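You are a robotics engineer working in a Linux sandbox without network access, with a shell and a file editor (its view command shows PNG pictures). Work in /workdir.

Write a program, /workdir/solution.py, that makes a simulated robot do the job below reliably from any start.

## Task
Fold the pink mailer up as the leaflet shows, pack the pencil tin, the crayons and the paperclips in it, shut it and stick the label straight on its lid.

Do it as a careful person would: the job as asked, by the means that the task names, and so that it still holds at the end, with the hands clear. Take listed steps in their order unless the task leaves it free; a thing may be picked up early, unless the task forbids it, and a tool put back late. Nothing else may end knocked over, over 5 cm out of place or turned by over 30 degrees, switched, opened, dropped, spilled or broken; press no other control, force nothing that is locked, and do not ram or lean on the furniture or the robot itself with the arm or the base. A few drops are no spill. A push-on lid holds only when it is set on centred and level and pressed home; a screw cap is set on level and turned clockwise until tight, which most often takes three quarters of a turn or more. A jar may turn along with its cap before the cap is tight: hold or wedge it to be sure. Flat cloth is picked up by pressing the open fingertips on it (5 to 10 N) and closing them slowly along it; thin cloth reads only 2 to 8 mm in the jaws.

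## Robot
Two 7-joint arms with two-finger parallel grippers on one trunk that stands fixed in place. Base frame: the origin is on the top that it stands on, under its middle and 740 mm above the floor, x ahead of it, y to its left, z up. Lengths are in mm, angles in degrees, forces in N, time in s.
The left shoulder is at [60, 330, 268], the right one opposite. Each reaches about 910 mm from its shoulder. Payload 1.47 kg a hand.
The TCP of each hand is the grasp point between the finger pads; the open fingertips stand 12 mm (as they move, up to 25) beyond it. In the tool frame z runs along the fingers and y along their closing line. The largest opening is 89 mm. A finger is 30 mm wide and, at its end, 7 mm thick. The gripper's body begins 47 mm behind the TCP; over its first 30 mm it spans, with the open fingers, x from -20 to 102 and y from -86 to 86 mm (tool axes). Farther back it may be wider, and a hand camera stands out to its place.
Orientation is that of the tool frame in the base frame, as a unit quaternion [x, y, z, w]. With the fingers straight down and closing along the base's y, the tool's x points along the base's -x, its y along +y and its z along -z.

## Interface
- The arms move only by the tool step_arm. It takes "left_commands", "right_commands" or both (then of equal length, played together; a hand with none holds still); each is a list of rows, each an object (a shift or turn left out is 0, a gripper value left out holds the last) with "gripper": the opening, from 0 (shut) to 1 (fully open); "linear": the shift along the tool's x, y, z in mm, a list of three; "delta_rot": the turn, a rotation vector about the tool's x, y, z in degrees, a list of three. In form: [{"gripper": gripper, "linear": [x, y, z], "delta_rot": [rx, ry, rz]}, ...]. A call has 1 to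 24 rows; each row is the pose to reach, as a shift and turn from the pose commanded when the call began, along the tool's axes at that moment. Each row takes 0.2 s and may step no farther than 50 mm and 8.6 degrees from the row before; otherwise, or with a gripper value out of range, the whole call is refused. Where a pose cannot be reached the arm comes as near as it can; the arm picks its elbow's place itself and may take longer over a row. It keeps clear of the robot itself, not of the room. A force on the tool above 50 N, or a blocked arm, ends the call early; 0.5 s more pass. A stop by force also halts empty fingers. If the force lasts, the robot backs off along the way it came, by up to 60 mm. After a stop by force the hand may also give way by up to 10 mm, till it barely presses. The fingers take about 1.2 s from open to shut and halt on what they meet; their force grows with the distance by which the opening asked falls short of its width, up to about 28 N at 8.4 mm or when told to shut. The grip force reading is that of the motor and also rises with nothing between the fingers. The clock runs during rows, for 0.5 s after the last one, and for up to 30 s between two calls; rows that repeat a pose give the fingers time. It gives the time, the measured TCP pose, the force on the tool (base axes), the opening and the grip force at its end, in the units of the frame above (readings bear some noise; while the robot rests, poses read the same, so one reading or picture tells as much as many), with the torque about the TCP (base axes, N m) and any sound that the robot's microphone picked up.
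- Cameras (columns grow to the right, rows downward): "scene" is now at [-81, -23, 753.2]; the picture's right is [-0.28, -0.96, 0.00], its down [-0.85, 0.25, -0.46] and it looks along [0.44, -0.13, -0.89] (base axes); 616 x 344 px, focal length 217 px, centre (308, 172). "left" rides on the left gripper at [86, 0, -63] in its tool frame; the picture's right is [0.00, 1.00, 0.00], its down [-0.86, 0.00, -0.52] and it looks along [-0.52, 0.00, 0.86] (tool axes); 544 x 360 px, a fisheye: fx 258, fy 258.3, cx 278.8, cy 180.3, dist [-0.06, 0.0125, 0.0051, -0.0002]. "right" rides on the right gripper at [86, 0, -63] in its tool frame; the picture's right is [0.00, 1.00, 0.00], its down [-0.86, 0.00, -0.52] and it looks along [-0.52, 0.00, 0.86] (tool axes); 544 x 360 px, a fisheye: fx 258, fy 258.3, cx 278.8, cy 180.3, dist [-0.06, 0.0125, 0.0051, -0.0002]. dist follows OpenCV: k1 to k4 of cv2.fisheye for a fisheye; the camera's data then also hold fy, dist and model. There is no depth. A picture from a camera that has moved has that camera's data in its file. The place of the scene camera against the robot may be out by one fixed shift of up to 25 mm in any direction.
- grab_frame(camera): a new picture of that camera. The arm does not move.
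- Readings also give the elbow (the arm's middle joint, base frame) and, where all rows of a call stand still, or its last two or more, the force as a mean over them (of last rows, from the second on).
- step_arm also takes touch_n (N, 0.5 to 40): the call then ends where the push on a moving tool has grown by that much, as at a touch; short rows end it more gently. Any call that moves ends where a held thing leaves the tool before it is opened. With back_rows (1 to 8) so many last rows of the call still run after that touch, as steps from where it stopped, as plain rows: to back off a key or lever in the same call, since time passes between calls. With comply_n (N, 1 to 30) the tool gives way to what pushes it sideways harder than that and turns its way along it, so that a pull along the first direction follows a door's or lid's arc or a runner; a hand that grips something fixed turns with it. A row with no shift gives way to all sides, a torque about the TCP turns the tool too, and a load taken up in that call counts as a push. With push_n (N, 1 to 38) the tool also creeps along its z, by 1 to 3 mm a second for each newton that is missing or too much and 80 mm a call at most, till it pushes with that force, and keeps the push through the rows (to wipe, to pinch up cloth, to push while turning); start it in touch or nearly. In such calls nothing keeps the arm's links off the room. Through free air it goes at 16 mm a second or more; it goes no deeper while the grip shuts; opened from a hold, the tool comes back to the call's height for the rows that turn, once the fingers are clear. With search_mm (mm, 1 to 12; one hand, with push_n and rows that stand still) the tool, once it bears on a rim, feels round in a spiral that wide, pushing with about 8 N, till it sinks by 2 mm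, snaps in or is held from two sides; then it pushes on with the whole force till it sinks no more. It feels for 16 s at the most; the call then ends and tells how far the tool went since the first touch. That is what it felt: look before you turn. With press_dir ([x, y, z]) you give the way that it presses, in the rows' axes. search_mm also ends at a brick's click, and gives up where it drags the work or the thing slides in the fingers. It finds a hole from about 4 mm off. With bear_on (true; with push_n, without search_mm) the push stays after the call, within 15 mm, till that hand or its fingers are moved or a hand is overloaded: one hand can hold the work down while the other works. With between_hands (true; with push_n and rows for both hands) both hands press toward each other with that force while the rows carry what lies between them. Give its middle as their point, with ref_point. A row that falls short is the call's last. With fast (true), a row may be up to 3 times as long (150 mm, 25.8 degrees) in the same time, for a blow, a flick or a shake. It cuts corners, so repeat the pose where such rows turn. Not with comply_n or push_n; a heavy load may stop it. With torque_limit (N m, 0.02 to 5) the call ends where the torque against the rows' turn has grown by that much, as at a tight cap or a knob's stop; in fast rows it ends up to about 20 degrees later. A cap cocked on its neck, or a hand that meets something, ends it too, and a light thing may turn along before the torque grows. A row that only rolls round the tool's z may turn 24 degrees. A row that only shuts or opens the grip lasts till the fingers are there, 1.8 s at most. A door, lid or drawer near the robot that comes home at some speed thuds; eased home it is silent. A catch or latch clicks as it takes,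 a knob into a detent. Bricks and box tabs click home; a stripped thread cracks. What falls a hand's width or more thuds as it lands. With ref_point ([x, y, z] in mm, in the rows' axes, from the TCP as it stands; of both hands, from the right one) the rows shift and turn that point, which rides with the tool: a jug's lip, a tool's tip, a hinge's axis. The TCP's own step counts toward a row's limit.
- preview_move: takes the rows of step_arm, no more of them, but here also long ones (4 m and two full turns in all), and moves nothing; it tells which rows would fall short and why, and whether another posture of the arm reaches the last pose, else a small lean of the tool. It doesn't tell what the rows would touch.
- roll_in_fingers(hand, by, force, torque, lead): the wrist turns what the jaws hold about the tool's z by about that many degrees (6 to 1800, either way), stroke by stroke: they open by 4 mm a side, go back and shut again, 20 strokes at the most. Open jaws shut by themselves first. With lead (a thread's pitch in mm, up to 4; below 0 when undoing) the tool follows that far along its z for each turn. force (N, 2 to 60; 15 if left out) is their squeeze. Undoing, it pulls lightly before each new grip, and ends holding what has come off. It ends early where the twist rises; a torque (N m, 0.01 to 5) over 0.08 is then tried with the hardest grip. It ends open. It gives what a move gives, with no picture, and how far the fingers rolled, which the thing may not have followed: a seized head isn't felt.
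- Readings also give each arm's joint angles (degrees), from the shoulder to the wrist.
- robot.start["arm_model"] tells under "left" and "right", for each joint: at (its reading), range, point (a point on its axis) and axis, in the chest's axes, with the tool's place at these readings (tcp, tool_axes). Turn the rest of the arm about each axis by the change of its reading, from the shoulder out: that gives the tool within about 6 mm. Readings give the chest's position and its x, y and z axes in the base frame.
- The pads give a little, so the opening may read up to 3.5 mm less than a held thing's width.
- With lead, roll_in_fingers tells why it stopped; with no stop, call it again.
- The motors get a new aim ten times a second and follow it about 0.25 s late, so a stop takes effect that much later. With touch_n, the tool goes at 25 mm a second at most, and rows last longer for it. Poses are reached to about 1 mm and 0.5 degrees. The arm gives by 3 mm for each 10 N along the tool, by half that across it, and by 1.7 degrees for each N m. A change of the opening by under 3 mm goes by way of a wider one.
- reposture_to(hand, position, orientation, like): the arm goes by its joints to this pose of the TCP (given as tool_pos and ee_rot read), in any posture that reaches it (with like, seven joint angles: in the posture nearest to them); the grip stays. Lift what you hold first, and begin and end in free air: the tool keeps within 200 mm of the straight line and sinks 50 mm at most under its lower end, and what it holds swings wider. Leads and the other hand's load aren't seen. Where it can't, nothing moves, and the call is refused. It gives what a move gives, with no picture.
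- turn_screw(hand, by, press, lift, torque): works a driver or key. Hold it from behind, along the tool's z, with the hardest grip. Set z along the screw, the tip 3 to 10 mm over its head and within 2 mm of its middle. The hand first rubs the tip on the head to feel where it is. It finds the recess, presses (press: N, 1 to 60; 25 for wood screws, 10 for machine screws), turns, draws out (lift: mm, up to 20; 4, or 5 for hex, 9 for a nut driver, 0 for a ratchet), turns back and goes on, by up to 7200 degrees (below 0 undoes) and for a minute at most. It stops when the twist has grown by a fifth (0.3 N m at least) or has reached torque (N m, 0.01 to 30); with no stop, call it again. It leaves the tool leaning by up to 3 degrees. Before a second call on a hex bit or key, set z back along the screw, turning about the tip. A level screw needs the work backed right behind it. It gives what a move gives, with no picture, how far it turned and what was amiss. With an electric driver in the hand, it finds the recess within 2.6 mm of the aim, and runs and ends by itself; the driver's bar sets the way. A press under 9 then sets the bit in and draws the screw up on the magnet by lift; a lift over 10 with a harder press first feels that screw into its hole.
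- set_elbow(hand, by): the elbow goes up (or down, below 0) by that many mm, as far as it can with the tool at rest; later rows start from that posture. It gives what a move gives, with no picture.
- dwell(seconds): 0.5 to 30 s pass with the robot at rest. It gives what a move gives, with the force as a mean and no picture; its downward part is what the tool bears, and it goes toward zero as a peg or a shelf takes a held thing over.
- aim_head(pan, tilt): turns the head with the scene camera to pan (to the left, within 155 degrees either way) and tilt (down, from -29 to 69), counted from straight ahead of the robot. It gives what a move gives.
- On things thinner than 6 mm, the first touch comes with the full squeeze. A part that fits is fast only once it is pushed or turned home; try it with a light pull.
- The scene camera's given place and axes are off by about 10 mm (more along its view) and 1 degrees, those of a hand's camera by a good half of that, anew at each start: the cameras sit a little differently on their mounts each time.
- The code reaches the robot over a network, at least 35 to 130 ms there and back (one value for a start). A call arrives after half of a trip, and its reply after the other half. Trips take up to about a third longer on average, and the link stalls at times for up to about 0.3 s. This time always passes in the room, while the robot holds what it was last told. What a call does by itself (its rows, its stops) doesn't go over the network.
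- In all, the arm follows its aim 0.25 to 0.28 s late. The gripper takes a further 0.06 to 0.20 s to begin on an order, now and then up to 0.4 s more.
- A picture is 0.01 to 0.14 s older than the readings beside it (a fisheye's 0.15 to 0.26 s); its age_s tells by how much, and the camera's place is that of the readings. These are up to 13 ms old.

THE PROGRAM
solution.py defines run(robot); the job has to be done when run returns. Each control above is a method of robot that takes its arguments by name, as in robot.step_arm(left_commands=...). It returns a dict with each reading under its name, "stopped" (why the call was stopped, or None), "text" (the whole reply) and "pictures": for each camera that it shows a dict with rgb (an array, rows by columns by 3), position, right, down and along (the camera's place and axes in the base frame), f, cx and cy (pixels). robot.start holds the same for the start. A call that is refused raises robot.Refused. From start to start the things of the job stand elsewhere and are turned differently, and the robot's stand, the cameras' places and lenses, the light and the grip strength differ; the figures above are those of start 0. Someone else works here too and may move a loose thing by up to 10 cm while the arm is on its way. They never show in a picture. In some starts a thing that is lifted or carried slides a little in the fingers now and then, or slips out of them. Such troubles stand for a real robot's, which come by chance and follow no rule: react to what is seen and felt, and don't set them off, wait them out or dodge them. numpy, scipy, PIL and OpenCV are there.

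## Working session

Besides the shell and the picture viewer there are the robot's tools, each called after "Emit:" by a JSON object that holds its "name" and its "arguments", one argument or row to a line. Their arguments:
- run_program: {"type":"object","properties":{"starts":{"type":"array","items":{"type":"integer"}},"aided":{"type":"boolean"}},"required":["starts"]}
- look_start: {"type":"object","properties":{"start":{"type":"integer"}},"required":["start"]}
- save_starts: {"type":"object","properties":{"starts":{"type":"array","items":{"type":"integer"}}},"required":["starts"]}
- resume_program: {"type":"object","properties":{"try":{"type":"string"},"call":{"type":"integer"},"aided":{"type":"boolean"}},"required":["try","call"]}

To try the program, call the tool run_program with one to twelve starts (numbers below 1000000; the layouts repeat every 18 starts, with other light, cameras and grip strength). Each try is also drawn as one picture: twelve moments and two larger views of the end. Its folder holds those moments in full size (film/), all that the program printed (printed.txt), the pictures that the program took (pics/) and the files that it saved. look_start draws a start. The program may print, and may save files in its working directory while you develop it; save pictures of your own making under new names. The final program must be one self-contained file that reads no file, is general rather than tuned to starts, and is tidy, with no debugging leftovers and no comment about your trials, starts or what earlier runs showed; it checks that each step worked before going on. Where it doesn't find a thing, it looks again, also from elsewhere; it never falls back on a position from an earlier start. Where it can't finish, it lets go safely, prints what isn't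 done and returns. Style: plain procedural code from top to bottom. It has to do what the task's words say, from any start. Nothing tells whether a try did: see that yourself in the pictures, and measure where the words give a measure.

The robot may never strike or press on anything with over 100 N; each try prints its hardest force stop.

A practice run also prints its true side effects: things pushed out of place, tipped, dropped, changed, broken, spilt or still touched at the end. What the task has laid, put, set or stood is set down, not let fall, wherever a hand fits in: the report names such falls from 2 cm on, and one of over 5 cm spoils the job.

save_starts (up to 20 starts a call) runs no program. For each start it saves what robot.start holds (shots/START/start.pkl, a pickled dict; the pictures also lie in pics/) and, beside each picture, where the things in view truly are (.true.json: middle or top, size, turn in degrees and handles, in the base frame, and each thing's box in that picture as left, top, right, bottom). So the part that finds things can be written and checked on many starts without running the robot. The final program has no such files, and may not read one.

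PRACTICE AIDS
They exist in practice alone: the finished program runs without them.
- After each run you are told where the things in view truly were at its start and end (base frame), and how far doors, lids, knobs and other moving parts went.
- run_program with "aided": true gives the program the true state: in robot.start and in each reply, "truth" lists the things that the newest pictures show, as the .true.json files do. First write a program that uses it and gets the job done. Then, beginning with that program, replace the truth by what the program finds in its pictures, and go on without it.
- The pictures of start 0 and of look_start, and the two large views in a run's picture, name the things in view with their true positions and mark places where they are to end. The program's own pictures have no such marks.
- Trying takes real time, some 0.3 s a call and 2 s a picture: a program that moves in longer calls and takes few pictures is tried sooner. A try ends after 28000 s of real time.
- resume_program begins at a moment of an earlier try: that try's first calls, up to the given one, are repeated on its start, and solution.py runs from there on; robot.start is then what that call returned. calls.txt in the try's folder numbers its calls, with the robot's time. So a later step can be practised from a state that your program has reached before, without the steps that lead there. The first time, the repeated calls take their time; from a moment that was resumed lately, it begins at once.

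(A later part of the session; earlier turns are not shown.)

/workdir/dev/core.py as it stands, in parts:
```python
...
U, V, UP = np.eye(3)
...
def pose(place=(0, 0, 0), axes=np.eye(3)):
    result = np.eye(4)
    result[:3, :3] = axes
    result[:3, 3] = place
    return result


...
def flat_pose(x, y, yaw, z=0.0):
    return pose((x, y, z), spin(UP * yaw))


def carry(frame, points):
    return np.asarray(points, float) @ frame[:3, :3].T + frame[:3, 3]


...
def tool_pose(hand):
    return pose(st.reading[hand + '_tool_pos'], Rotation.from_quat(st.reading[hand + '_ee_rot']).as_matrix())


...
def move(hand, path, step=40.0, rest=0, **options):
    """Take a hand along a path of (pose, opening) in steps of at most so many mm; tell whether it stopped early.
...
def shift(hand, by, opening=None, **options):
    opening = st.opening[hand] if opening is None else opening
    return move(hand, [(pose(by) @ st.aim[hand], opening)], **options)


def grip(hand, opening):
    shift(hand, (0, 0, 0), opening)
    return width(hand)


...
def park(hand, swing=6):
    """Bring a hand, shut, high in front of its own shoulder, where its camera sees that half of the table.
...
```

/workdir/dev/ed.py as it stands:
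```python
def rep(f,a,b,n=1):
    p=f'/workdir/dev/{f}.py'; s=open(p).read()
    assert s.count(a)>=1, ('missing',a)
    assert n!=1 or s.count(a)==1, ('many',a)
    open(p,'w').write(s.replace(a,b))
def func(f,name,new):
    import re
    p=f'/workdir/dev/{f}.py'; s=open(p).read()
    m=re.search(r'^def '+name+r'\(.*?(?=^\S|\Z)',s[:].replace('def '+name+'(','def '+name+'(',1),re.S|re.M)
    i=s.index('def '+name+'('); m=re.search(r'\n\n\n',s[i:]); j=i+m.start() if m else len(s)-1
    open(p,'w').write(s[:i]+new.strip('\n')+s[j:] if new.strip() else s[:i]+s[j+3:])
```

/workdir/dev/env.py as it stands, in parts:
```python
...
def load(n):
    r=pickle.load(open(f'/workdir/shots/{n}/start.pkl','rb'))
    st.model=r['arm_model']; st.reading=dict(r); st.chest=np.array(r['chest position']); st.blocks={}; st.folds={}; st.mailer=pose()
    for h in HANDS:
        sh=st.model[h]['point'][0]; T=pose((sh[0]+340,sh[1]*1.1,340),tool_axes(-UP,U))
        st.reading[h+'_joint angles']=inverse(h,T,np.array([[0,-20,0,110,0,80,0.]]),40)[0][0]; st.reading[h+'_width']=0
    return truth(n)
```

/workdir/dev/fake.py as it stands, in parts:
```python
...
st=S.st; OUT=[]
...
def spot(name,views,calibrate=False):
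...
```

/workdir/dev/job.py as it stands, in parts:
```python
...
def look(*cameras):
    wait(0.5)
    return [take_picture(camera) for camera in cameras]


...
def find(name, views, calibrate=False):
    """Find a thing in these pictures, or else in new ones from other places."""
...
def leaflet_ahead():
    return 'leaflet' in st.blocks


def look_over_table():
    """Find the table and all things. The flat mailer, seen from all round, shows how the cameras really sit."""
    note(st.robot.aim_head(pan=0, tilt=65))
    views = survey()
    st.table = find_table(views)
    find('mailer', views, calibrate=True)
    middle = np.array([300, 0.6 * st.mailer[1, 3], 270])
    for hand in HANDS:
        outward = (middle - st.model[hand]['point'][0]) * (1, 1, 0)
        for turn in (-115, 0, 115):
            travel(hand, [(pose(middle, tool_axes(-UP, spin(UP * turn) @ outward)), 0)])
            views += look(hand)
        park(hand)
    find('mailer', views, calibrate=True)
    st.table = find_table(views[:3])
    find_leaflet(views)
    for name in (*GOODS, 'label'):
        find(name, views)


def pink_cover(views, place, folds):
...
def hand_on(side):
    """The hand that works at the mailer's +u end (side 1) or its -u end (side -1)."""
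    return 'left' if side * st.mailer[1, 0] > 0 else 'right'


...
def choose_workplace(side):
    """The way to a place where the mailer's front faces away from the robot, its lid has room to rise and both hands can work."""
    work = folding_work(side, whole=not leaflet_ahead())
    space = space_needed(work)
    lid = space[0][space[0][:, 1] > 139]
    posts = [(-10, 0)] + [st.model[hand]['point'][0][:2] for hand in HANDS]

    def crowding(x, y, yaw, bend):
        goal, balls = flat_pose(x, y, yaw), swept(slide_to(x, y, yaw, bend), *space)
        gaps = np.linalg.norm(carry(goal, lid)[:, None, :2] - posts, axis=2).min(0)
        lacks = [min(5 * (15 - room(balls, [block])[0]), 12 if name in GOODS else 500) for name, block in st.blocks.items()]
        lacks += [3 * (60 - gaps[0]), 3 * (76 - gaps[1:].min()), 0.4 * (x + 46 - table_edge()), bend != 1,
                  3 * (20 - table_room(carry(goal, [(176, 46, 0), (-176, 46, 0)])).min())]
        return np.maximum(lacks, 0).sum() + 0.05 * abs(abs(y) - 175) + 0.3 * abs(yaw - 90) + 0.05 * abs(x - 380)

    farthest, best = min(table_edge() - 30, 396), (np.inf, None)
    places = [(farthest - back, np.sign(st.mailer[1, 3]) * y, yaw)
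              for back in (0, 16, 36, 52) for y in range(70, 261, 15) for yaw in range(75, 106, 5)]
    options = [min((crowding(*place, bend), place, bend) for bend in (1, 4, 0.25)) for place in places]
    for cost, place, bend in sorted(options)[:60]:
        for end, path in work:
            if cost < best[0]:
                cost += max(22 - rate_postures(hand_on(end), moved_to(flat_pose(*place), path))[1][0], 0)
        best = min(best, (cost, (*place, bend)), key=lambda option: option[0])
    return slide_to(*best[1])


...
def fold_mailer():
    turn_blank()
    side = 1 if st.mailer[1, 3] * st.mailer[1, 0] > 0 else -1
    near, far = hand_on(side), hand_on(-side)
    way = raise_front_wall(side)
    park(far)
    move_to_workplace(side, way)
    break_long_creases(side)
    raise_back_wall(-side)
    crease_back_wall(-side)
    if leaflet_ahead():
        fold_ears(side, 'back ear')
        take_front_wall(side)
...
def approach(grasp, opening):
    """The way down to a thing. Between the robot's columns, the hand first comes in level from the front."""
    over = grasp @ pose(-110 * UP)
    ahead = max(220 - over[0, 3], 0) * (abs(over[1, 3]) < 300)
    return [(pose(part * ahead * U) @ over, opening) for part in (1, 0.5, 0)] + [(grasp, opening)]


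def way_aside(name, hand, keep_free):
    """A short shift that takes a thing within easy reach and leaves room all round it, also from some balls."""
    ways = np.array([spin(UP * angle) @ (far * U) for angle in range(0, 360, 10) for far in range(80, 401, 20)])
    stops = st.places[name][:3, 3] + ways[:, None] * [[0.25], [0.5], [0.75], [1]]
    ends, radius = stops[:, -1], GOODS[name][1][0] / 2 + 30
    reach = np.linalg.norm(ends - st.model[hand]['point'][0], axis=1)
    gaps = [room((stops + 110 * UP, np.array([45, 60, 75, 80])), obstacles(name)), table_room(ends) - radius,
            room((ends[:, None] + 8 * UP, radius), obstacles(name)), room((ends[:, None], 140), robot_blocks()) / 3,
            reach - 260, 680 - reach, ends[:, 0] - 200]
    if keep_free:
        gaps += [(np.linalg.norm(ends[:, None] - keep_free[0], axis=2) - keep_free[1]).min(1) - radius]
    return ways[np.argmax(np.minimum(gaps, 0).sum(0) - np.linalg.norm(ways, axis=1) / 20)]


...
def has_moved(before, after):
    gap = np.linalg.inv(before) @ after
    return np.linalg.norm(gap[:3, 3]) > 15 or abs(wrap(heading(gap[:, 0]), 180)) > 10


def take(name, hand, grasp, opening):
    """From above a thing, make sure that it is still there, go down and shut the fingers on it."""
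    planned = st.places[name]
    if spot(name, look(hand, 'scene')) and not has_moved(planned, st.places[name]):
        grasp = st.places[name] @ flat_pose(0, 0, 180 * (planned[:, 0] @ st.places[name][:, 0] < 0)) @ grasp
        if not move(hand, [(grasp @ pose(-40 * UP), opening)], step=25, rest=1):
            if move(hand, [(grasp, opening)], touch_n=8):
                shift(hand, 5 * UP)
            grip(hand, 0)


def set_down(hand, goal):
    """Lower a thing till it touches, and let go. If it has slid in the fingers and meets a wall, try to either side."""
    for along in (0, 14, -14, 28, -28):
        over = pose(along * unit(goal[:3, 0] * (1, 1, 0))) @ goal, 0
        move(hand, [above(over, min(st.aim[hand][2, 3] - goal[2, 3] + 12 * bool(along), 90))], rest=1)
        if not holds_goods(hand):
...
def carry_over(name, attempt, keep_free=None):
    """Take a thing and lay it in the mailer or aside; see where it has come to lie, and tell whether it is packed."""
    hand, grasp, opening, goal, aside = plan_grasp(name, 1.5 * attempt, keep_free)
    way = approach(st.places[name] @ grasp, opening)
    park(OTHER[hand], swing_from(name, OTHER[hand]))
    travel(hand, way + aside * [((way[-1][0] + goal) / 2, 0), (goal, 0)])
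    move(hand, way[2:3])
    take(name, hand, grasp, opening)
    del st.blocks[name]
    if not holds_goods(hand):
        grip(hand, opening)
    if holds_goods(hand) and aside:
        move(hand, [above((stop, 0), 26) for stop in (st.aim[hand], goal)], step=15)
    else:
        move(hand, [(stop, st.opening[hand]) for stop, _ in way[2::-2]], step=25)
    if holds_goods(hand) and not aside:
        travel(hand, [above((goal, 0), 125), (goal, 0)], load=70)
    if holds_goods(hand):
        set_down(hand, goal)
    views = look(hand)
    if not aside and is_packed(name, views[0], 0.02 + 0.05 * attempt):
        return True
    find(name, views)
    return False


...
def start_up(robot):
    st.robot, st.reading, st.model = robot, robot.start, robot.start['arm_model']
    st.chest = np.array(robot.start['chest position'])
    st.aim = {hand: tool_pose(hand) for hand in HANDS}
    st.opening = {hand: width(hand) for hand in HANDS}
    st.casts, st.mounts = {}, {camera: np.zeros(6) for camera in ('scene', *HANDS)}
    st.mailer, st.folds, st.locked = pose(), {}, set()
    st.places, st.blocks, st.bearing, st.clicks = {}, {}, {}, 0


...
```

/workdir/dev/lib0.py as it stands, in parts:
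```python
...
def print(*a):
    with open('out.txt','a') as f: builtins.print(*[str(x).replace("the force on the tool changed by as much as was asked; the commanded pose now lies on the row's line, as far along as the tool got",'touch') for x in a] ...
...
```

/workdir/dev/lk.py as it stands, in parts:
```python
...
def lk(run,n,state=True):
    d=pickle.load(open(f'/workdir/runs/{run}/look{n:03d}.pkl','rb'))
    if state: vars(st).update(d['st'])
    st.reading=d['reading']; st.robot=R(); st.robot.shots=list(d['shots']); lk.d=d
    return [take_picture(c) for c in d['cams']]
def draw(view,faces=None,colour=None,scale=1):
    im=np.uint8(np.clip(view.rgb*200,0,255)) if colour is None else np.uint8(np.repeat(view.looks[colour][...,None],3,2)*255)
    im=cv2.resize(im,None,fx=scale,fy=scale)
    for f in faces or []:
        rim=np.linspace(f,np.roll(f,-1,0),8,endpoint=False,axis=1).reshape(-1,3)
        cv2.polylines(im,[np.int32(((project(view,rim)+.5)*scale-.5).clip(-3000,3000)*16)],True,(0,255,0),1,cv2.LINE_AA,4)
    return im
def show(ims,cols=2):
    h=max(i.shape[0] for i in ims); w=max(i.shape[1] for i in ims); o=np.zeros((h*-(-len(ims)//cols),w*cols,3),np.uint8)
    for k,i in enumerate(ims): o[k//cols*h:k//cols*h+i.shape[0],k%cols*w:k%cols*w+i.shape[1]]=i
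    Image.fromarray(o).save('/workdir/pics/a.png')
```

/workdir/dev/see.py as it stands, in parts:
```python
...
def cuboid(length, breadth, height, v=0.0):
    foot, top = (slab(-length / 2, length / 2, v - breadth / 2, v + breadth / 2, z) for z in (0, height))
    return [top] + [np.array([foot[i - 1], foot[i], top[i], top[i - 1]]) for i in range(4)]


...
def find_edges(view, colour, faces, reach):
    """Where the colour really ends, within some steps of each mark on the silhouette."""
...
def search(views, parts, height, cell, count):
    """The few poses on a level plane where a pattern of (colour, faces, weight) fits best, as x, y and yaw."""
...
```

```bash
cd /workdir; tail -42 runs/070_start21/out.txt | cut -c1-170; grep -n "spot crayo" runs/070_start21/out.txt | head -3
```

```text
#195 374s prise right ok d(2,0,0.0) -t6 -i11 
#198 385s overbend right d(3,0,-0.1) -fe90 -o90 -t24 -i24 L[1.2,-0.1,0.4] R[-1.4,0.2,1.7]
#205 393s see_mailer -1 q0.83 <-o47> d(1,2,-0.5) -fe87 -t10 -i12 
#205 393s raise_side -1 d(1,2,-0.5)  
#208 402s overbend right d(1,2,-0.5) B90 
#209 404s right_lid -1 d(1,2,-0.5)  
  #220 EXTRA {'heard': 'click, click'}
#221 428s roll_side -1 d(1,1,-0.4) -fe90 -i99 
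  #231 STOP stopped in row 3 (left hand): the held thing left the tool; the commanded pose is now the measured one
#245 465s see_mailer 1 q0.91 <b87 +o50> d(1,2,0.2) -t81 +o51 +t58 +i48 
#248 474s overbend left d(1,2,0.2)  
#249 475s right_lid 1 d(1,2,0.2)  
  #260 EXTRA {'heard': 'click, click'}
#261 498s roll_side 1 d(1,2,0.1) +o90 +t80 +i99 
#277 516s see_mailer 1 q0.95 <> d(0,1,0.1)  
#277 516s plan_grasp crayo left lean28 66 ASIDE240,-176 d(0,1,0.1)  
#284 528s spot crayo NO q0.33 d(0,1,-0.0)  
#288 532s spot crayo ok q0.91 e(-0,-1,-0) d(0,1,-0.0)  
#288 532s plan_grasp crayo left lean28 66 ASIDE239,-175 d(0,1,-0.0)  
#293 538s spot crayo NO q0.31 d(0,1,-0.0)  
#297 542s spot crayo ok q0.88 e(-0,-0,-1) d(0,1,-0.0)  
#297 542s plan_grasp crayo left lean28 66 ASIDE239,-175 d(0,1,-0.0)  
#302 549s spot crayo NO q0.35 d(0,1,-0.0)  
#306 553s spot crayo ok q0.80 e(-0,-0,-0) d(0,1,-0.0)  
#306 553s plan_grasp crayo left lean28 66 ASIDE239,-175 d(0,1,-0.0)  
#311 560s spot crayo NO q0.32 d(0,1,-0.0)  
#315 564s spot crayo ok q0.95 e(0,-2,-0) d(0,1,-0.0)  
#315 564s plan_grasp crayo left lean40 66 ASIDE238,-173 d(0,1,-0.0)  
#322 578s spot crayo NO q0.00 d(0,1,-0.0)  
#326 582s spot crayo ok q0.92 e(-0,-2,-1) d(0,1,-0.0)  
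#326 582s plan_grasp crayo left lean40 66 ASIDE238,-173 d(0,1,-0.0)  
#331 588s spot crayo NO q0.37 d(0,1,-0.0)  
#335 593s spot crayo ok q0.95 e(-0,-3,-1) d(0,1,-0.0)  
#335 593s plan_grasp crayo left lean41 66 ASIDE240,-172 d(0,1,-0.0)  
#342 605s spot crayo ok q0.52 e(2,-5,1) d(0,1,0.1)  
#349 617s spot crayo ok q0.67 e(-0,-3,-4) d(0,1,0.1)  
#349 617s plan_grasp crayo right lean28 66 ASIDE213,-44 d(0,1,0.1)  
#361 636s spot crayo ok q0.45 e(-17,34,2) d(0,1,0.0)  
#365 641s spot crayo NO q0.42 d(0,1,0.0)  
#372 650s spot crayo ok q0.66 e(0,-6,-0) d(0,1,0.0)  
Stopped: the crayons could not be packed. Not done: packing it, shutting it, sticking the label on.
end 658 real 912 cpu 58
3:#29 47s spot crayo ok q0.84 e(0,-2,-1) d(1,1,-0.0)  
50:#284 528s spot crayo NO q0.33 d(0,1,-0.0)  
51:#288 532s spot crayo ok q0.91 e(-0,-1,-0) d(0,1,-0.0)  
```

View /workdir/runs/070_start21/film.png

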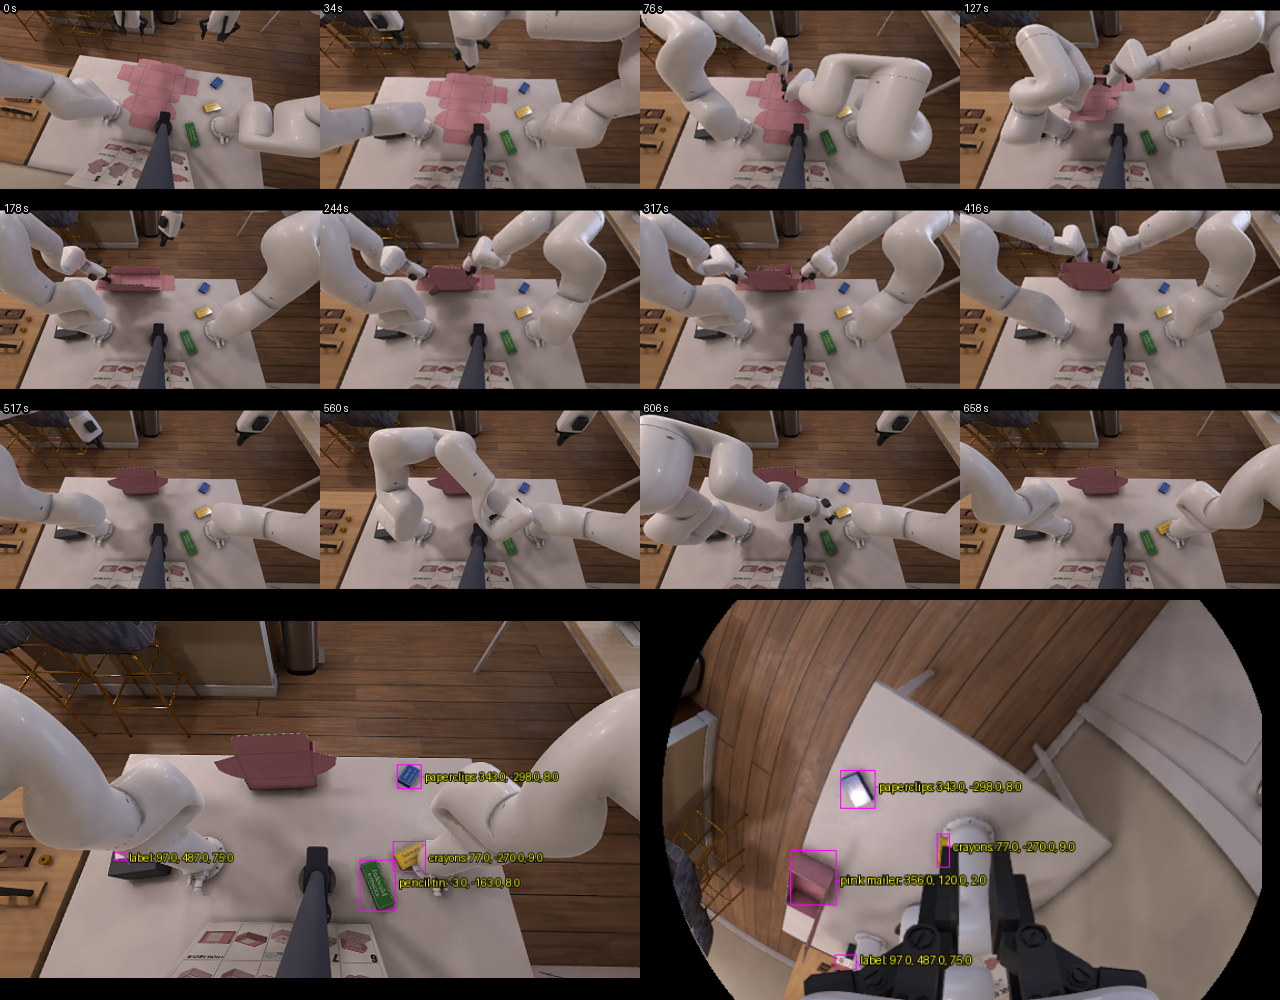

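```bash
cd /workdir && python - <<'E'
import sys; sys.path.insert(0,'dev')
from lk import *
ims=[]
for n in (284,322,361):
    vs=lk('070_start21',n); t=lk.d['truth']['crayons']; P=flat_pose(*t['centre'][:2],t['yaw'])
    print(n,t['centre'],t['yaw'],tool_pose('left')[:3,3].round(),tool_pose('right')[:3,3].round())
    f=[carry(P,x) for x in cuboid(95,48,17)]
    ims+=[draw(vs[0],f),draw(vs[0],None,'yellow')]
    if n==284:
        for v in vs:
            e=find_edges(v,'yellow',f,3); print(v.camera,e.seen,len(e.marks))
        print(search(vs,[('yellow',cuboid(95,48,17)[:1],1)],17,5,3))
show(ims)
E
```

```text
284 [171.0, -269.0, 9.0] -67.0 [ 134. -175.  129.] [ 398. -365.  340.]
left 124 74
scene 64 0
[array([ 160., -250.,  104.]), array([-20.,   5.,  72.]), array([  25., -545.,   72.])]
322 [171.0, -269.0, 9.0] -67.0 [ 124. -155.  116.] [ 398. -365.  340.]
361 [77.0, -270.0, 9.0] -64.0 [399. 366. 340.] [  37. -179.  126.]
```

View /workdir/pics/a.png

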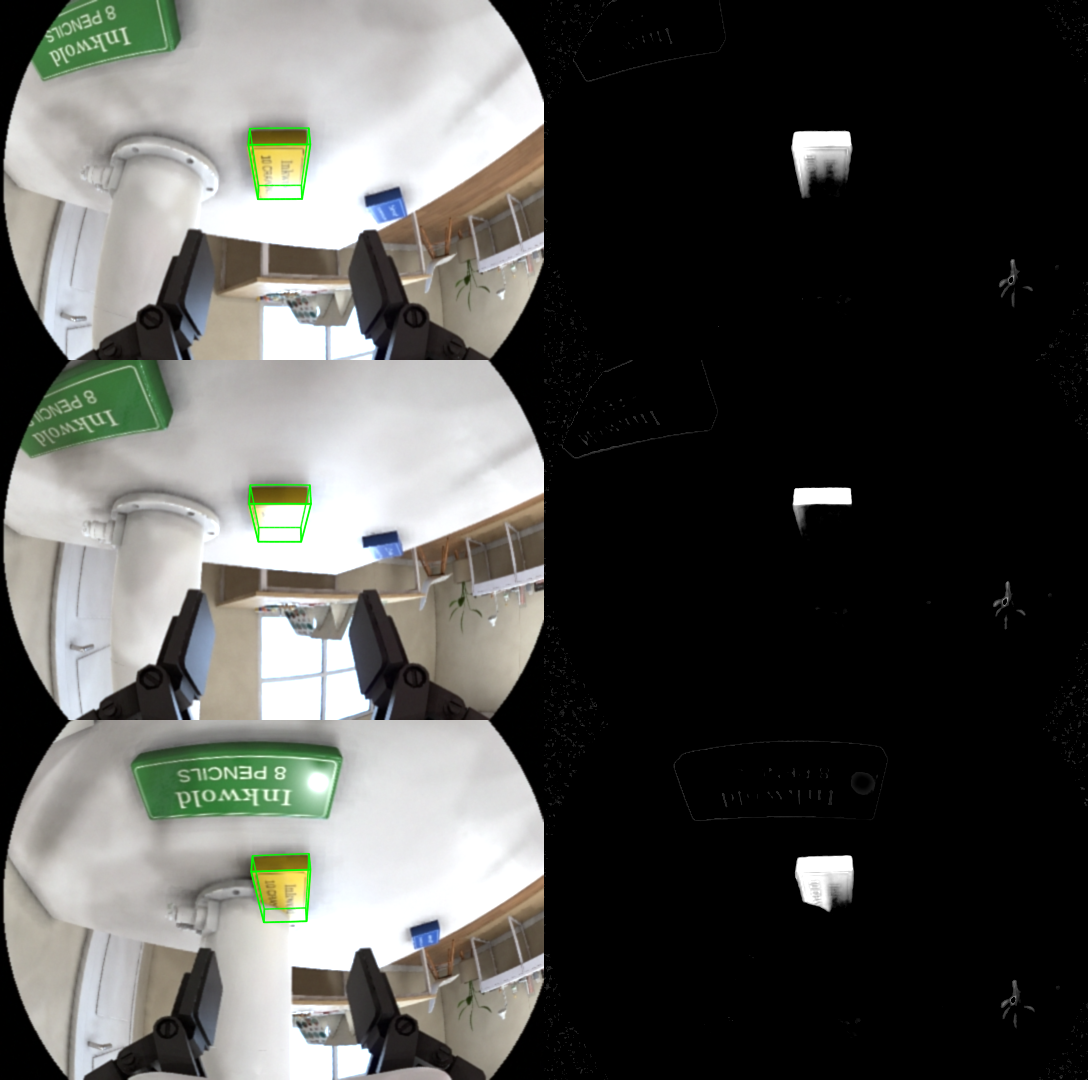

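```bash
cd /workdir && tail -32 runs/070_start33/out.txt | cut -c1-150; echo; grep -A16 "choose_work" runs/069_start69/out.txt | tail -22 | cut -c1-150; grep STOP runs/070_start33/out.txt | cut -c1-150
```

```text
#96 180s plan_grasp penci left lean12 66 ASIDE409,376 d(-1,-1,0.1)  
#102 187s spot penci ok q0.82 e(-0,1,0) d(-0,-1,-0.1)  
#113 206s spot penci ok q0.79 e(0,0,-0) d(-1,-1,0.1)  
#119 210s spot maile ok q0.84 d(-1,-1,0.0)  
#127 225s spot maile ok q0.75 d(-1,-1,-0.0)  L[1.7,1.0,29.5]
#136 238s feel_edge right bite6 z1.3 d(-1,-0,-0.0)  L[1.2,1.5,29.7] R[-2.4,-14.2,0.2]
  #137 STOP stopped in row 3 (left hand): the force on the tool passed its limit at 50 N (the readings are from after the stop); the commanded
#139 243s prise right NO d(-0,2,-0.5)  L[1.3,1.3,30.0]
#150 258s spot maile ok q0.85 d(-0,-1,-0.2)  
#150 258s choose_workplace -1 344,-100,95 gap18 d(-0,-1,-0.2)  
#158 274s spot maile ok q0.77 d(-0,-0,-0.2)  L[1.6,1.0,30.4]
  #166 STOP stopped in row 5 (left hand): the force on the tool passed its limit at 50 N (the readings are from after the stop); the commanded
#166 286s feel_edge right bite6 z1.2 d(0,2,-0.2)  L[2.6,2.3,32.6] R[-3.2,-14.5,-0.1]
#168 291s prise right ok d(1,16,-0.5) F3 
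#181 312s spot maile ok q0.87 d(-1,-2,-0.0)  
#181 312s choose_workplace -1 344,-100,95 gap21 d(-1,-2,-0.0)  
#189 330s spot maile ok q0.79 d(-0,-0,0.1)  L[1.5,-1.0,28.9]
#198 344s feel_edge right bite8 z1.8 d(0,2,0.1)  L[4.0,2.1,30.4] R[-2.4,-14.4,1.1]
#200 349s prise right ok d(0,3,0.1) F23 L[3.1,2.8,30.6]
#204 358s raise_front_wall -1 d(0,1,0.1) F89 
#206 366s move_to_workplace -1 d(2,1,-0.3)  
#212 381s overbend right d(2,44,-0.1) z62 tilt72 F19 B72 L[2.1,0.8,22.1] R[-0.0,-2.5,0.5]
#219 396s overbend right d(1,-1,-0.0) F138 B8 -fe-5 +fe-5 R[0.2,0.4,2.8]
#238 425s see_mailer 1 q0.85 <b8> d(-1,0,0.0) F80 L-3 -fe-1 +fe-1 R[1.5,0.5,29.1]
  #241 EXTRA {'left hand out of reach, approached as far as the arm can': "row 3 (row 3: the arm would meet the robot's body; short by 18.0 mm and 0.0
#249 446s see_mailer 1 q0.85 <b8> d(-1,0,0.1)  R[1.4,0.1,29.0]
  #252 EXTRA {'left hand out of reach, approached as far as the arm can': "row 3 (row 3: the arm would meet the robot's body; short by 18.0 mm and 0.0
#260 468s see_mailer 1 q0.84 <b8> d(-1,0,0.0)  R[1.6,0.1,29.2]
  #263 EXTRA {'left hand out of reach, approached as far as the arm can': "row 3 (row 3: the arm would meet the robot's body; short by 15.0 mm and 0.0
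#271 490s see_mailer 1 q0.84 <b8> d(-1,0,-0.0)  R[1.4,0.2,29.0]
Stopped: the back wall could not be raised. Not done: folding the mailer, packing it, shutting it, sticking the label on.
end 503 real 688 cpu 37

#68 136s choose_workplace -1 344,-100,95 gap-8 d(-0,0,0.2)  
#68 136s plan_grasp penci left lean12 66 ASIDE370,263 d(-0,0,0.2)  
#74 146s spot penci ok q0.86 e(2,-1,0) d(-0,0,0.2)  
#85 164s spot penci ok q0.85 e(3,-0,0) d(-0,0,0.1)  
#91 169s spot maile ok q0.86 d(-0,0,0.2)  
#99 182s spot maile ok q0.83 d(-1,-0,0.1)  L[2.4,1.5,30.9]
#107 194s feel_edge right bite6 z0.9 d(-1,-0,0.1)  L[2.2,1.2,30.6] R[-1.3,-12.3,-0.1]
#109 199s prise right ok d(-1,1,0.1) F21 L[2.3,3.2,30.7]
#113 208s raise_front_wall -1 d(-1,-0,-0.1) F89 
#115 216s move_to_workplace -1 d(-1,-0,0.0)  
#121 230s overbend right d(-1,42,0.0) z62 tilt69 F23 B69 L[1.2,1.7,22.5] R[-1.0,-4.1,4.3]
#128 246s overbend right d(-1,-6,0.0) F139 B8 -fe-7 +fe-7 R[1.3,0.2,7.2]
#146 274s see_mailer 1 q0.85 <b8> d(-0,2,0.2) F80 L-3 -fe-1 +fe-1 R[1.6,-0.0,29.1]
#159 296s see_mailer 1 q0.75 <b64> d(1,2,0.2) B63 L7 T-5 R[-4.8,-1.8,31.0]
#177 334s see_mailer 1 q0.79 <b102> d(0,-1,0.3) F73 B100 L-13 -be-40 +be-74 R[-3.5,-2.6,31.4]
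#184 353s overbend left d(1,-2,-0.1) B82 L2 +be159 L[-0.2,-1.1,0.1] R[-3.0,-3.0,28.8]
#191 360s see_mailer 1 q0.75 <b83> d(-0,-1,0.1) +be92 R[-2.3,-2.9,29.1]
  #137 STOP stopped in row 3 (left hand): the force on the tool passed its limit at 50 N (the readings are from after the stop); the commanded
  #166 STOP stopped in row 5 (left hand): the force on the tool passed its limit at 50 N (the readings are from after the stop); the commanded
```

View /workdir/runs/070_start15/film.png

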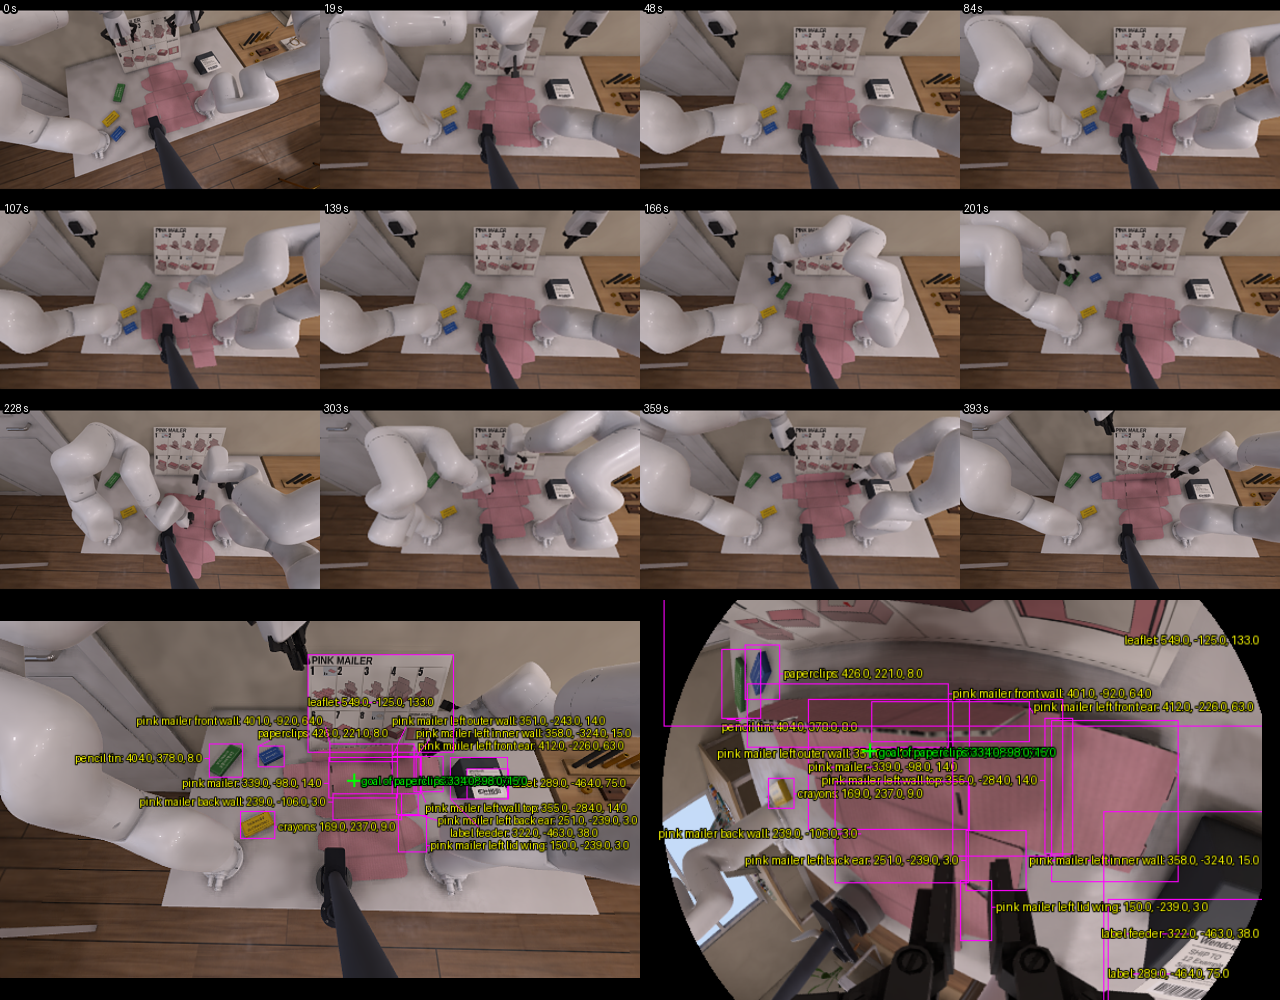

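```bash
cd /workdir && cat dev/fake.py f && python - <<'E'
import sys; sys.path.insert(0,'dev')
from ed import *
rep('job',"""    side = 1 if st.mailer[1, 3] * st.mailer[1, 0] > 0 else -1
    near, far = hand_on(side), hand_on(-side)
    way = raise""","""    side = 1 if (-st.blocks['leaflet'][0][1, 3] if leaflet_ahead() else st.mailer[1, 3]) > 0 else -1
    near, far = hand_on(side), hand_on(-side)
    way = raise""")
rep('job',"np.sign(st.mailer[1, 3]) * y, yaw)","side * y, yaw)")
rep('job',"for far in range(80, 401, 20)]","for far in range(80, 541, 20)]")
func('job','take','''
def take(name, hand, grasp, opening):
    """From above a thing, make sure that it is still there, go down and shut the fingers on it.

    Glare may hide it from here. Then it is enough that it has just been found again, unmoved, from elsewhere.
    """
    place = st.places[name]
    if spot(name, look(hand, 'scene')) and not has_moved(place, st.places[name]):
        place = st.places[name] @ flat_pose(0, 0, 180 * (place[:, 0] @ st.places[name][:, 0] < 0))
    elif st.unmoved != name:
        return
    if not move(hand, [(place @ grasp @ pose(-40 * UP), opening)], step=25, rest=1):
        if move(hand, [(place @ grasp, opening)], touch_n=8):
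            shift(hand, 5 * UP)
        grip(hand, 0)
''')
rep('job',"""    way = approach(st.places[name] @ grasp, opening)
    park(""","""    before = st.places[name]
    way = approach(before @ grasp, opening)
    park(""")
rep('job',"""    find(name, views)
    return False""","""    find(name, views)
    st.unmoved = None if has_moved(before, st.places[name]) else name
    return False""")
rep('job',"st.places, st.blocks, st.bearing, st.clicks = {}, {}, {}, 0","st.places, st.blocks, st.unmoved = {}, {}, None\n    st.bearing, st.clicks = {}, 0")
E
./b core see job dbg && ./f 15 2>&1 | tail -80
```

```text
import sys,pickle,numpy as np,os,time
sys.path.insert(0,'/workdir/dev'); from env import truth,S
os.makedirs(f'/tmp/fk{os.getpid()}',exist_ok=True); os.chdir(f'/tmp/fk{os.getpid()}')
from scipy.spatial.transform import Rotation
st=S.st; OUT=[]
def where():
    f=sys._getframe(2); n=[]
    while f and len(n)<2:
        if f.f_code.co_name not in('f','move','shift','travel','reposture','overbend','<genexpr>','let_up','grip','step_arm','reposture_to','tv','ob'): n.append(f.f_code.co_name+':'+str(f.f_lineno))
        f=f.f_back
    return n[0] if n[0].split(':')[0] not in('hold_down','see_mailer','park','reach_flap','take_front_wall') else n[0].split(':')[0]+'<'+n[1]
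class Fake:
    class Refused(Exception): pass
    def __init__(s,n):
        s.start=pickle.load(open(f'/workdir/shots/{n}/start.pkl','rb')); s.r={k:v for k,v in s.start.items() if k not in('pictures','arm_model')}; s.low={}
    def put(s,h,T,q):
        d=T[:3,3]-s.r[h+'_tool_pos']; s.r=dict(s.r)
        if np.linalg.norm(d)>.01: s.r[h+'_contact_force']=(-14*d/np.linalg.norm(d)*(not where().startswith(('peel','lower_lid')))).tolist()
        q,miss=S.inverse(h,T,np.array([q]),10)
        s.r[h+'_tool_pos']=T[:3,3].tolist(); s.r[h+'_ee_rot']=Rotation.from_matrix(T[:3,:3]).as_quat().tolist(); s.r[h+'_joint angles']=q[0].round(1).tolist()
        st.reading=s.r; b=S.limb_balls(h,q); w=where()
        for k,g in (('miss',25-5*miss[0]),('arm',S.room(b,[(S.pose((0,0,9000)),0,0)],S.OTHER[h])[0]),('robot',S.room((b[0][:,2:],b[1][2:]),S.robot_blocks())[0]),('feeder',S.room(b,[st.blocks['label']])[0] if 'label' in st.blocks and 'peel' not in w else 99)):
            if g<s.low.get((k,w,h[0]),12): s.low[k,w,h[0]]=round(g)
    def reposture_to(s,hand,position,orientation,like):
        for q in np.linspace(s.r[hand+'_joint angles'],like,7)[1:-1]:
            p,a=S.forward(hand,q[None])[:2]; s.put(hand,S.pose(p[0],a[0]),q)
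            mb=S.mailer_blocks()
            if mb:
                g=S.room(S.limb_balls(hand,q[None]),mb)[0]; k=('box',(lambda:where())(),hand[0])
                if g<s.low.get(k,8): s.low[k]=round(g)
        s.put(hand,S.pose(position,Rotation.from_quat(orientation).as_matrix()),like); s.r['time']+=2.5; return s.r
    def step_arm(s,**kw):
        s.r['heard']='click'*('push_n' in kw)
        for h in S.HANDS:
            if h+'_commands' in kw:
                T0=S.pose(s.r[h+'_tool_pos'],Rotation.from_quat(s.r[h+'_ee_rot']).as_matrix()); last=None
                for c in kw[h+'_commands']:
                    s.r[h+'_width']=max(48 if (lambda:where())().startswith(('take:',)) or s.r[h+'_width']==48 and c['gripper']==0 else 3,c['gripper']*89); s.r['time']+=.2
                    if c!=last: s.put(h,T0@S.pose(c['linear'],S.spin(c['delta_rot'])),s.r[h+'_joint angles'])
                    last=c
                if 'push_n' in kw: s.r[h+'_contact_force']=[0,0,kw['push_n']]
        s.r['time']+=.6
        return s.r
    def dwell(s,seconds): s.r['time']+=seconds; return s.r
    def aim_head(s,**k): return s.r
_tv=S.travel
def tv(hand,path,load=20.):
    q,m=S.rate_postures(hand,path,load/500)
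    if m[0]<18 or (q[0,5]<0 and abs(q[0,4])>90): OUT.append(f"{(lambda:where())()}{hand[0].upper()}={m[0]:.0f}{'f'*int(q[0,5]<0)}")
    if os.environ.get('V') and os.environ['V'] in (lambda:where())(): OUT.append(f"\n{n}  {hand[0]} {path[0][0][:3,3].round()} cam{S.heading(path[0][0][:,0]):.0f} lean{np.degrees(np.arccos(-path[0][0][2,2])):.0f} {q[0].round()} m{m[0]:.0f}".replace('.','').replace('  ',' '))
    return _tv(hand,path,load)
S.travel=tv; S.D=lambda t:OUT.append(t) if t.startswith(('choose','plan_p')) else None; S.look=lambda *c:[0]*len(c); S.FIT+= [1]
S.fit_outline=lambda v,m,g,*a:(S.FIT.append(1),(np.array(g),1))[1]
def spot(name,views,calibrate=False):
    if name in PEND:
        PEND[name][0]-=1
        if not PEND[name][0]: T[name]['centre']=PEND.pop(name)[1]; st.blocks[name]=0
    t=T['pink mailer' if name=='mailer' else name]; F=S.flat_pose(*t['centre'][:2],t['yaw'])
    if name=='mailer': st.mailer=F; return True
    if name in st.places and name not in st.blocks: F=st.mailer
    c=np.vstack(sum(S.FEEDER.values(),[]) if name=='label' else S.cuboid(*S.GOODS[name][1])); st.places[name]=F; st.blocks[name]=F@S.pose((c.max(0)+c.min(0))/2),np.ptp(c,axis=0)/2,0
    return True
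_w=S.plan_grasp; PEND={}
def wic(name,*a):
    r=_w(name,*a)
    OUT.append(f'{name[:3]}:{r[0][0]}lean{np.degrees(np.arccos(-r[1][2,2])):.0f}cam{S.heading((st.places[name]@r[1])[:,0]):.0f}')
    if r[4]: PEND[name]=[2,(r[3]@np.linalg.inv(r[1]))[:3,3]]; OUT.append(f'ASIDE{name[:3]}{r[0][0]}{PEND[name][1][:2].round()}')
    return r
S.plan_grasp=wic
S.pink_cover=lambda *a:0; S.is_packed=lambda *a:True; S.spot=spot; _ob=S.overbend; CN=[0]
def ob(*a):
    _ob(*a); f=sys._getframe(1); return np.array([0,-f.f_locals.get('end',1),0.])
S.overbend=ob; _th=S.tip_height; S.tip_height=lambda h:min(_th(h),75)
def fl(v):
    if n==15: st.blocks['leaflet']=S.pose((452,-125,0),S.spin(S.V*26.6))@S.pose((20,0,148)),np.array((20,210,148)),0
S.find_leaflet=fl; _pb=S.pin_blank; Y=[8,90]
def pb():
    r=_pb(); y=Y.pop(0); T['pink mailer']=dict(centre=r[1]-55*S.spin(S.UP*y)@S.V,yaw=y); return r
S.pin_blank=pb
if __name__=='__main__':
    for n in map(int,sys.argv[1:]):
        T=truth(n); OUT.clear(); e={8:378,16:378,15:640}.get(n,426); S.find_table=lambda v:np.array([[1,0,-e],[-1,0,-250.]])
        for k,d in (('pencil tin',(250,-650)),('crayons',(60,-620)),('paperclips',(350,-520))):
            if k not in T: T[k]=dict(centre=d,yaw=0); OUT.append('?'+k)
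        open('out.txt','w'); r=Fake(n); so=sys.stdout; sys.stdout=open('/dev/null','w'); S.run(r); sys.stdout=so; print(n,' '.join(OUT),'|',' '.join(f'{k[0]}@{k[1]}{k[2].upper()}={v}' for k,v in r.low.items()),'|',' '.join(l.strip() for l in open('out.txt') if 'EXTRA' not in l and 'is folded' not in l)[-200:],flush=True)
#!/bin/bash
cd /workdir; echo "$@" | tr ' ' '\n' | OMP_NUM_THREADS=1 OPENBLAS_NUM_THREADS=1 xargs -P2 -n1 python dev/fake.py 2>&1 | sort -n | sed -E 's/ (miss|robot|arm)@break_long[^ ]*//g; s/ box@lower_lid[^ ]*//; s/plan_peeling \([^)]*\)//; s/ real .*//'
01:24:39
15 choose_workplace 1 344,100,80 gap-8 cra:rlean12cam-40 ASIDEcrar[504. 178.] pap:rlean19cam-59 ASIDEpapr[314.  10.] pap:llean12cam121 ASIDEpapl[546. 286.] pen:llean12cam-27 ASIDEpenl[379. 468.] hold_down<hold_floor:970R=-20f crease_back_wall:1272R=4 fold_ears_at:1300R=-16f fold_ears_at:1300L=24f hold_down<hold_flap:977L=21f reach_flap<raise_side:1319L=19f cra:llean12cam118 pap:llean12cam121 pen:llean12cam153 fold_wing:1631R=2  peel_label:1760R=17f | robot@hold_down<hold_floor:970R=-15 robot@bear_down:322R=-15 robot@step_aside:988R=-15 robot@step_aside:989R=-47 arm@park<fold_mailer:1400R=-33 robot@park<fold_mailer:1400R=2 robot@raise_back_wall:1257R=-8 robot@crease_back_wall:1272R=-5 robot@crease_back_wall:1273R=-11 robot@fold_ears_at:1300R=10 robot@push_in_ear:1290R=2 robot@peel_label:1760R=3 robot@peel_label:1761R=5 robot@lay_label:1813R=10 robot@lay_label:1814R=10 robot@park<lay_label:1815R=10 | end 946
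```

```bash
cd /workdir && python dev/lg.py 070_start33 120 139 j | cut -c1-170 | sed -n '1,6p;12,20p'; python - <<'E'
import pickle
L=pickle.load(open('/workdir/runs/070_start33/log.pkl','rb'))
for n,name,kw,r in L:
    if n in(123,130,135,136,137,138,165,166): print(n,r['left_joint angles'],r['left_contact_force'],r['left_tool_pos'],r['left_elbow'],r['right_elbow'])
E
```

```text
120 repo 215 L tip[-14.6,52.4,139.9] w0 F[0.1,0.4,0.3] [28,-17,58,147,56,24,120]    
121 step 216 L tip[-14.2,50.4,15.3] w0 F[-0.1,-0.7,0.6] [37,22,52,150,40,-15,122]    
122 step 218 L tip[-14.9,49.5,9.6] w0 F[3.4,1.6,23.1] [36,24,53,150,39,-18,122] comply_n push_n   
123 step 220 R tip[-197.2,-279.9,328.4] w88 F[0.1,0.0,-0.0] [-6,-27,0,124,0,83,0]    
124 repo 224 R tip[-30.2,-108.7,113.0] w88 F[-0.2,0.5,-0.5] [-6,-46,44,163,37,63,106]    
125 dwel 225     
133 step 233 R tip[-30.6,-98.7,3.7] w88 F[-0.2,0.2,0.7] [-7,-16,55,170,39,26,110]    
134 step 234 R tip[-30.7,-98.8,3.5] w89 F[-0.1,0.2,2.6] [-7,-16,55,170,39,26,110]    
135 step 236 R tip[-29.6,-94.9,3.4] w89 F[-0.2,-3.4,1.6] [-2,-15,50,171,37,25,112]    
136 step 238 R tip[-29.4,-94.4,4.4] w89 F[-2.4,-14.2,0.2] [-1,-16,50,171,38,25,112]    
137 step 239 R tip[-29.1,-93.4,5.3] w88 F[0.4,0.7,-1.0] [-1,-16,51,171,37,26,113]   stopped in row 3 (left hand): the force  
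138 step 241 L tip[-13.1,51.3,9.9] w0 F[4.1,1.6,26.1] [36,25,54,151,39,-19,122] comply_n push_n   
139 step 243 R tip[-29.9,-102.2,37.8] w88 F[-0.5,0.0,0.2] [0,-26,46,169,37,38,111]    
123 [36.5, 24.1, 52.8, 150.3, 39.4, -18.0, 121.8] [-1.1, 1.4, 29.5] [103.4, -121.3, 30.9] [156.0, 208.8, 522.8] [-24.4, -321.8, 553.4]
130 [36.5, 24.1, 52.8, 150.3, 39.4, -18.0, 121.7] [-0.3, 1.0, 29.9] [103.4, -121.3, 30.9] [156.0, 208.8, 522.8] [8.4, -271.4, 555.4]
135 [36.5, 24.1, 52.8, 150.3, 39.4, -18.0, 121.7] [-0.5, 0.4, 29.2] [103.4, -121.3, 30.9] [156.0, 208.8, 522.8] [18.4, -288.9, 561.9]
136 [36.5, 24.1, 52.9, 150.3, 39.4, -17.9, 121.8] [-1.9, 2.2, 29.4] [103.1, -121.2, 30.9] [156.0, 208.8, 522.8] [13.8, -289.1, 557.9]
137 [36.5, 23.6, 52.9, 150.3, 39.7, -17.3, 121.7] [-1.0, 0.2, 0.2] [102.6, -120.2, 31.8] [153.5, 207.0, 526.1] [10.9, -287.2, 557.3]
138 [36.1, 24.6, 53.5, 150.7, 39.2, -19.2, 121.5] [-0.9, 2.0, 30.4] [102.7, -120.3, 31.1] [157.9, 205.2, 521.7] [11.8, -286.9, 560.3]
165 [36.8, 23.7, 53.3, 150.5, 40.7, -17.6, 121.2] [-0.5, 1.8, 30.0] [98.7, -118.4, 31.0] [152.2, 209.8, 527.6] [11.6, -287.6, 558.2]
166 [36.9, 23.3, 53.4, 150.5, 41.1, -17.0, 121.2] [1.2, -0.1, 0.6] [97.5, -118.0, 31.7] [151.1, 210.6, 526.7] [10.0, -288.5, 556.5]
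```

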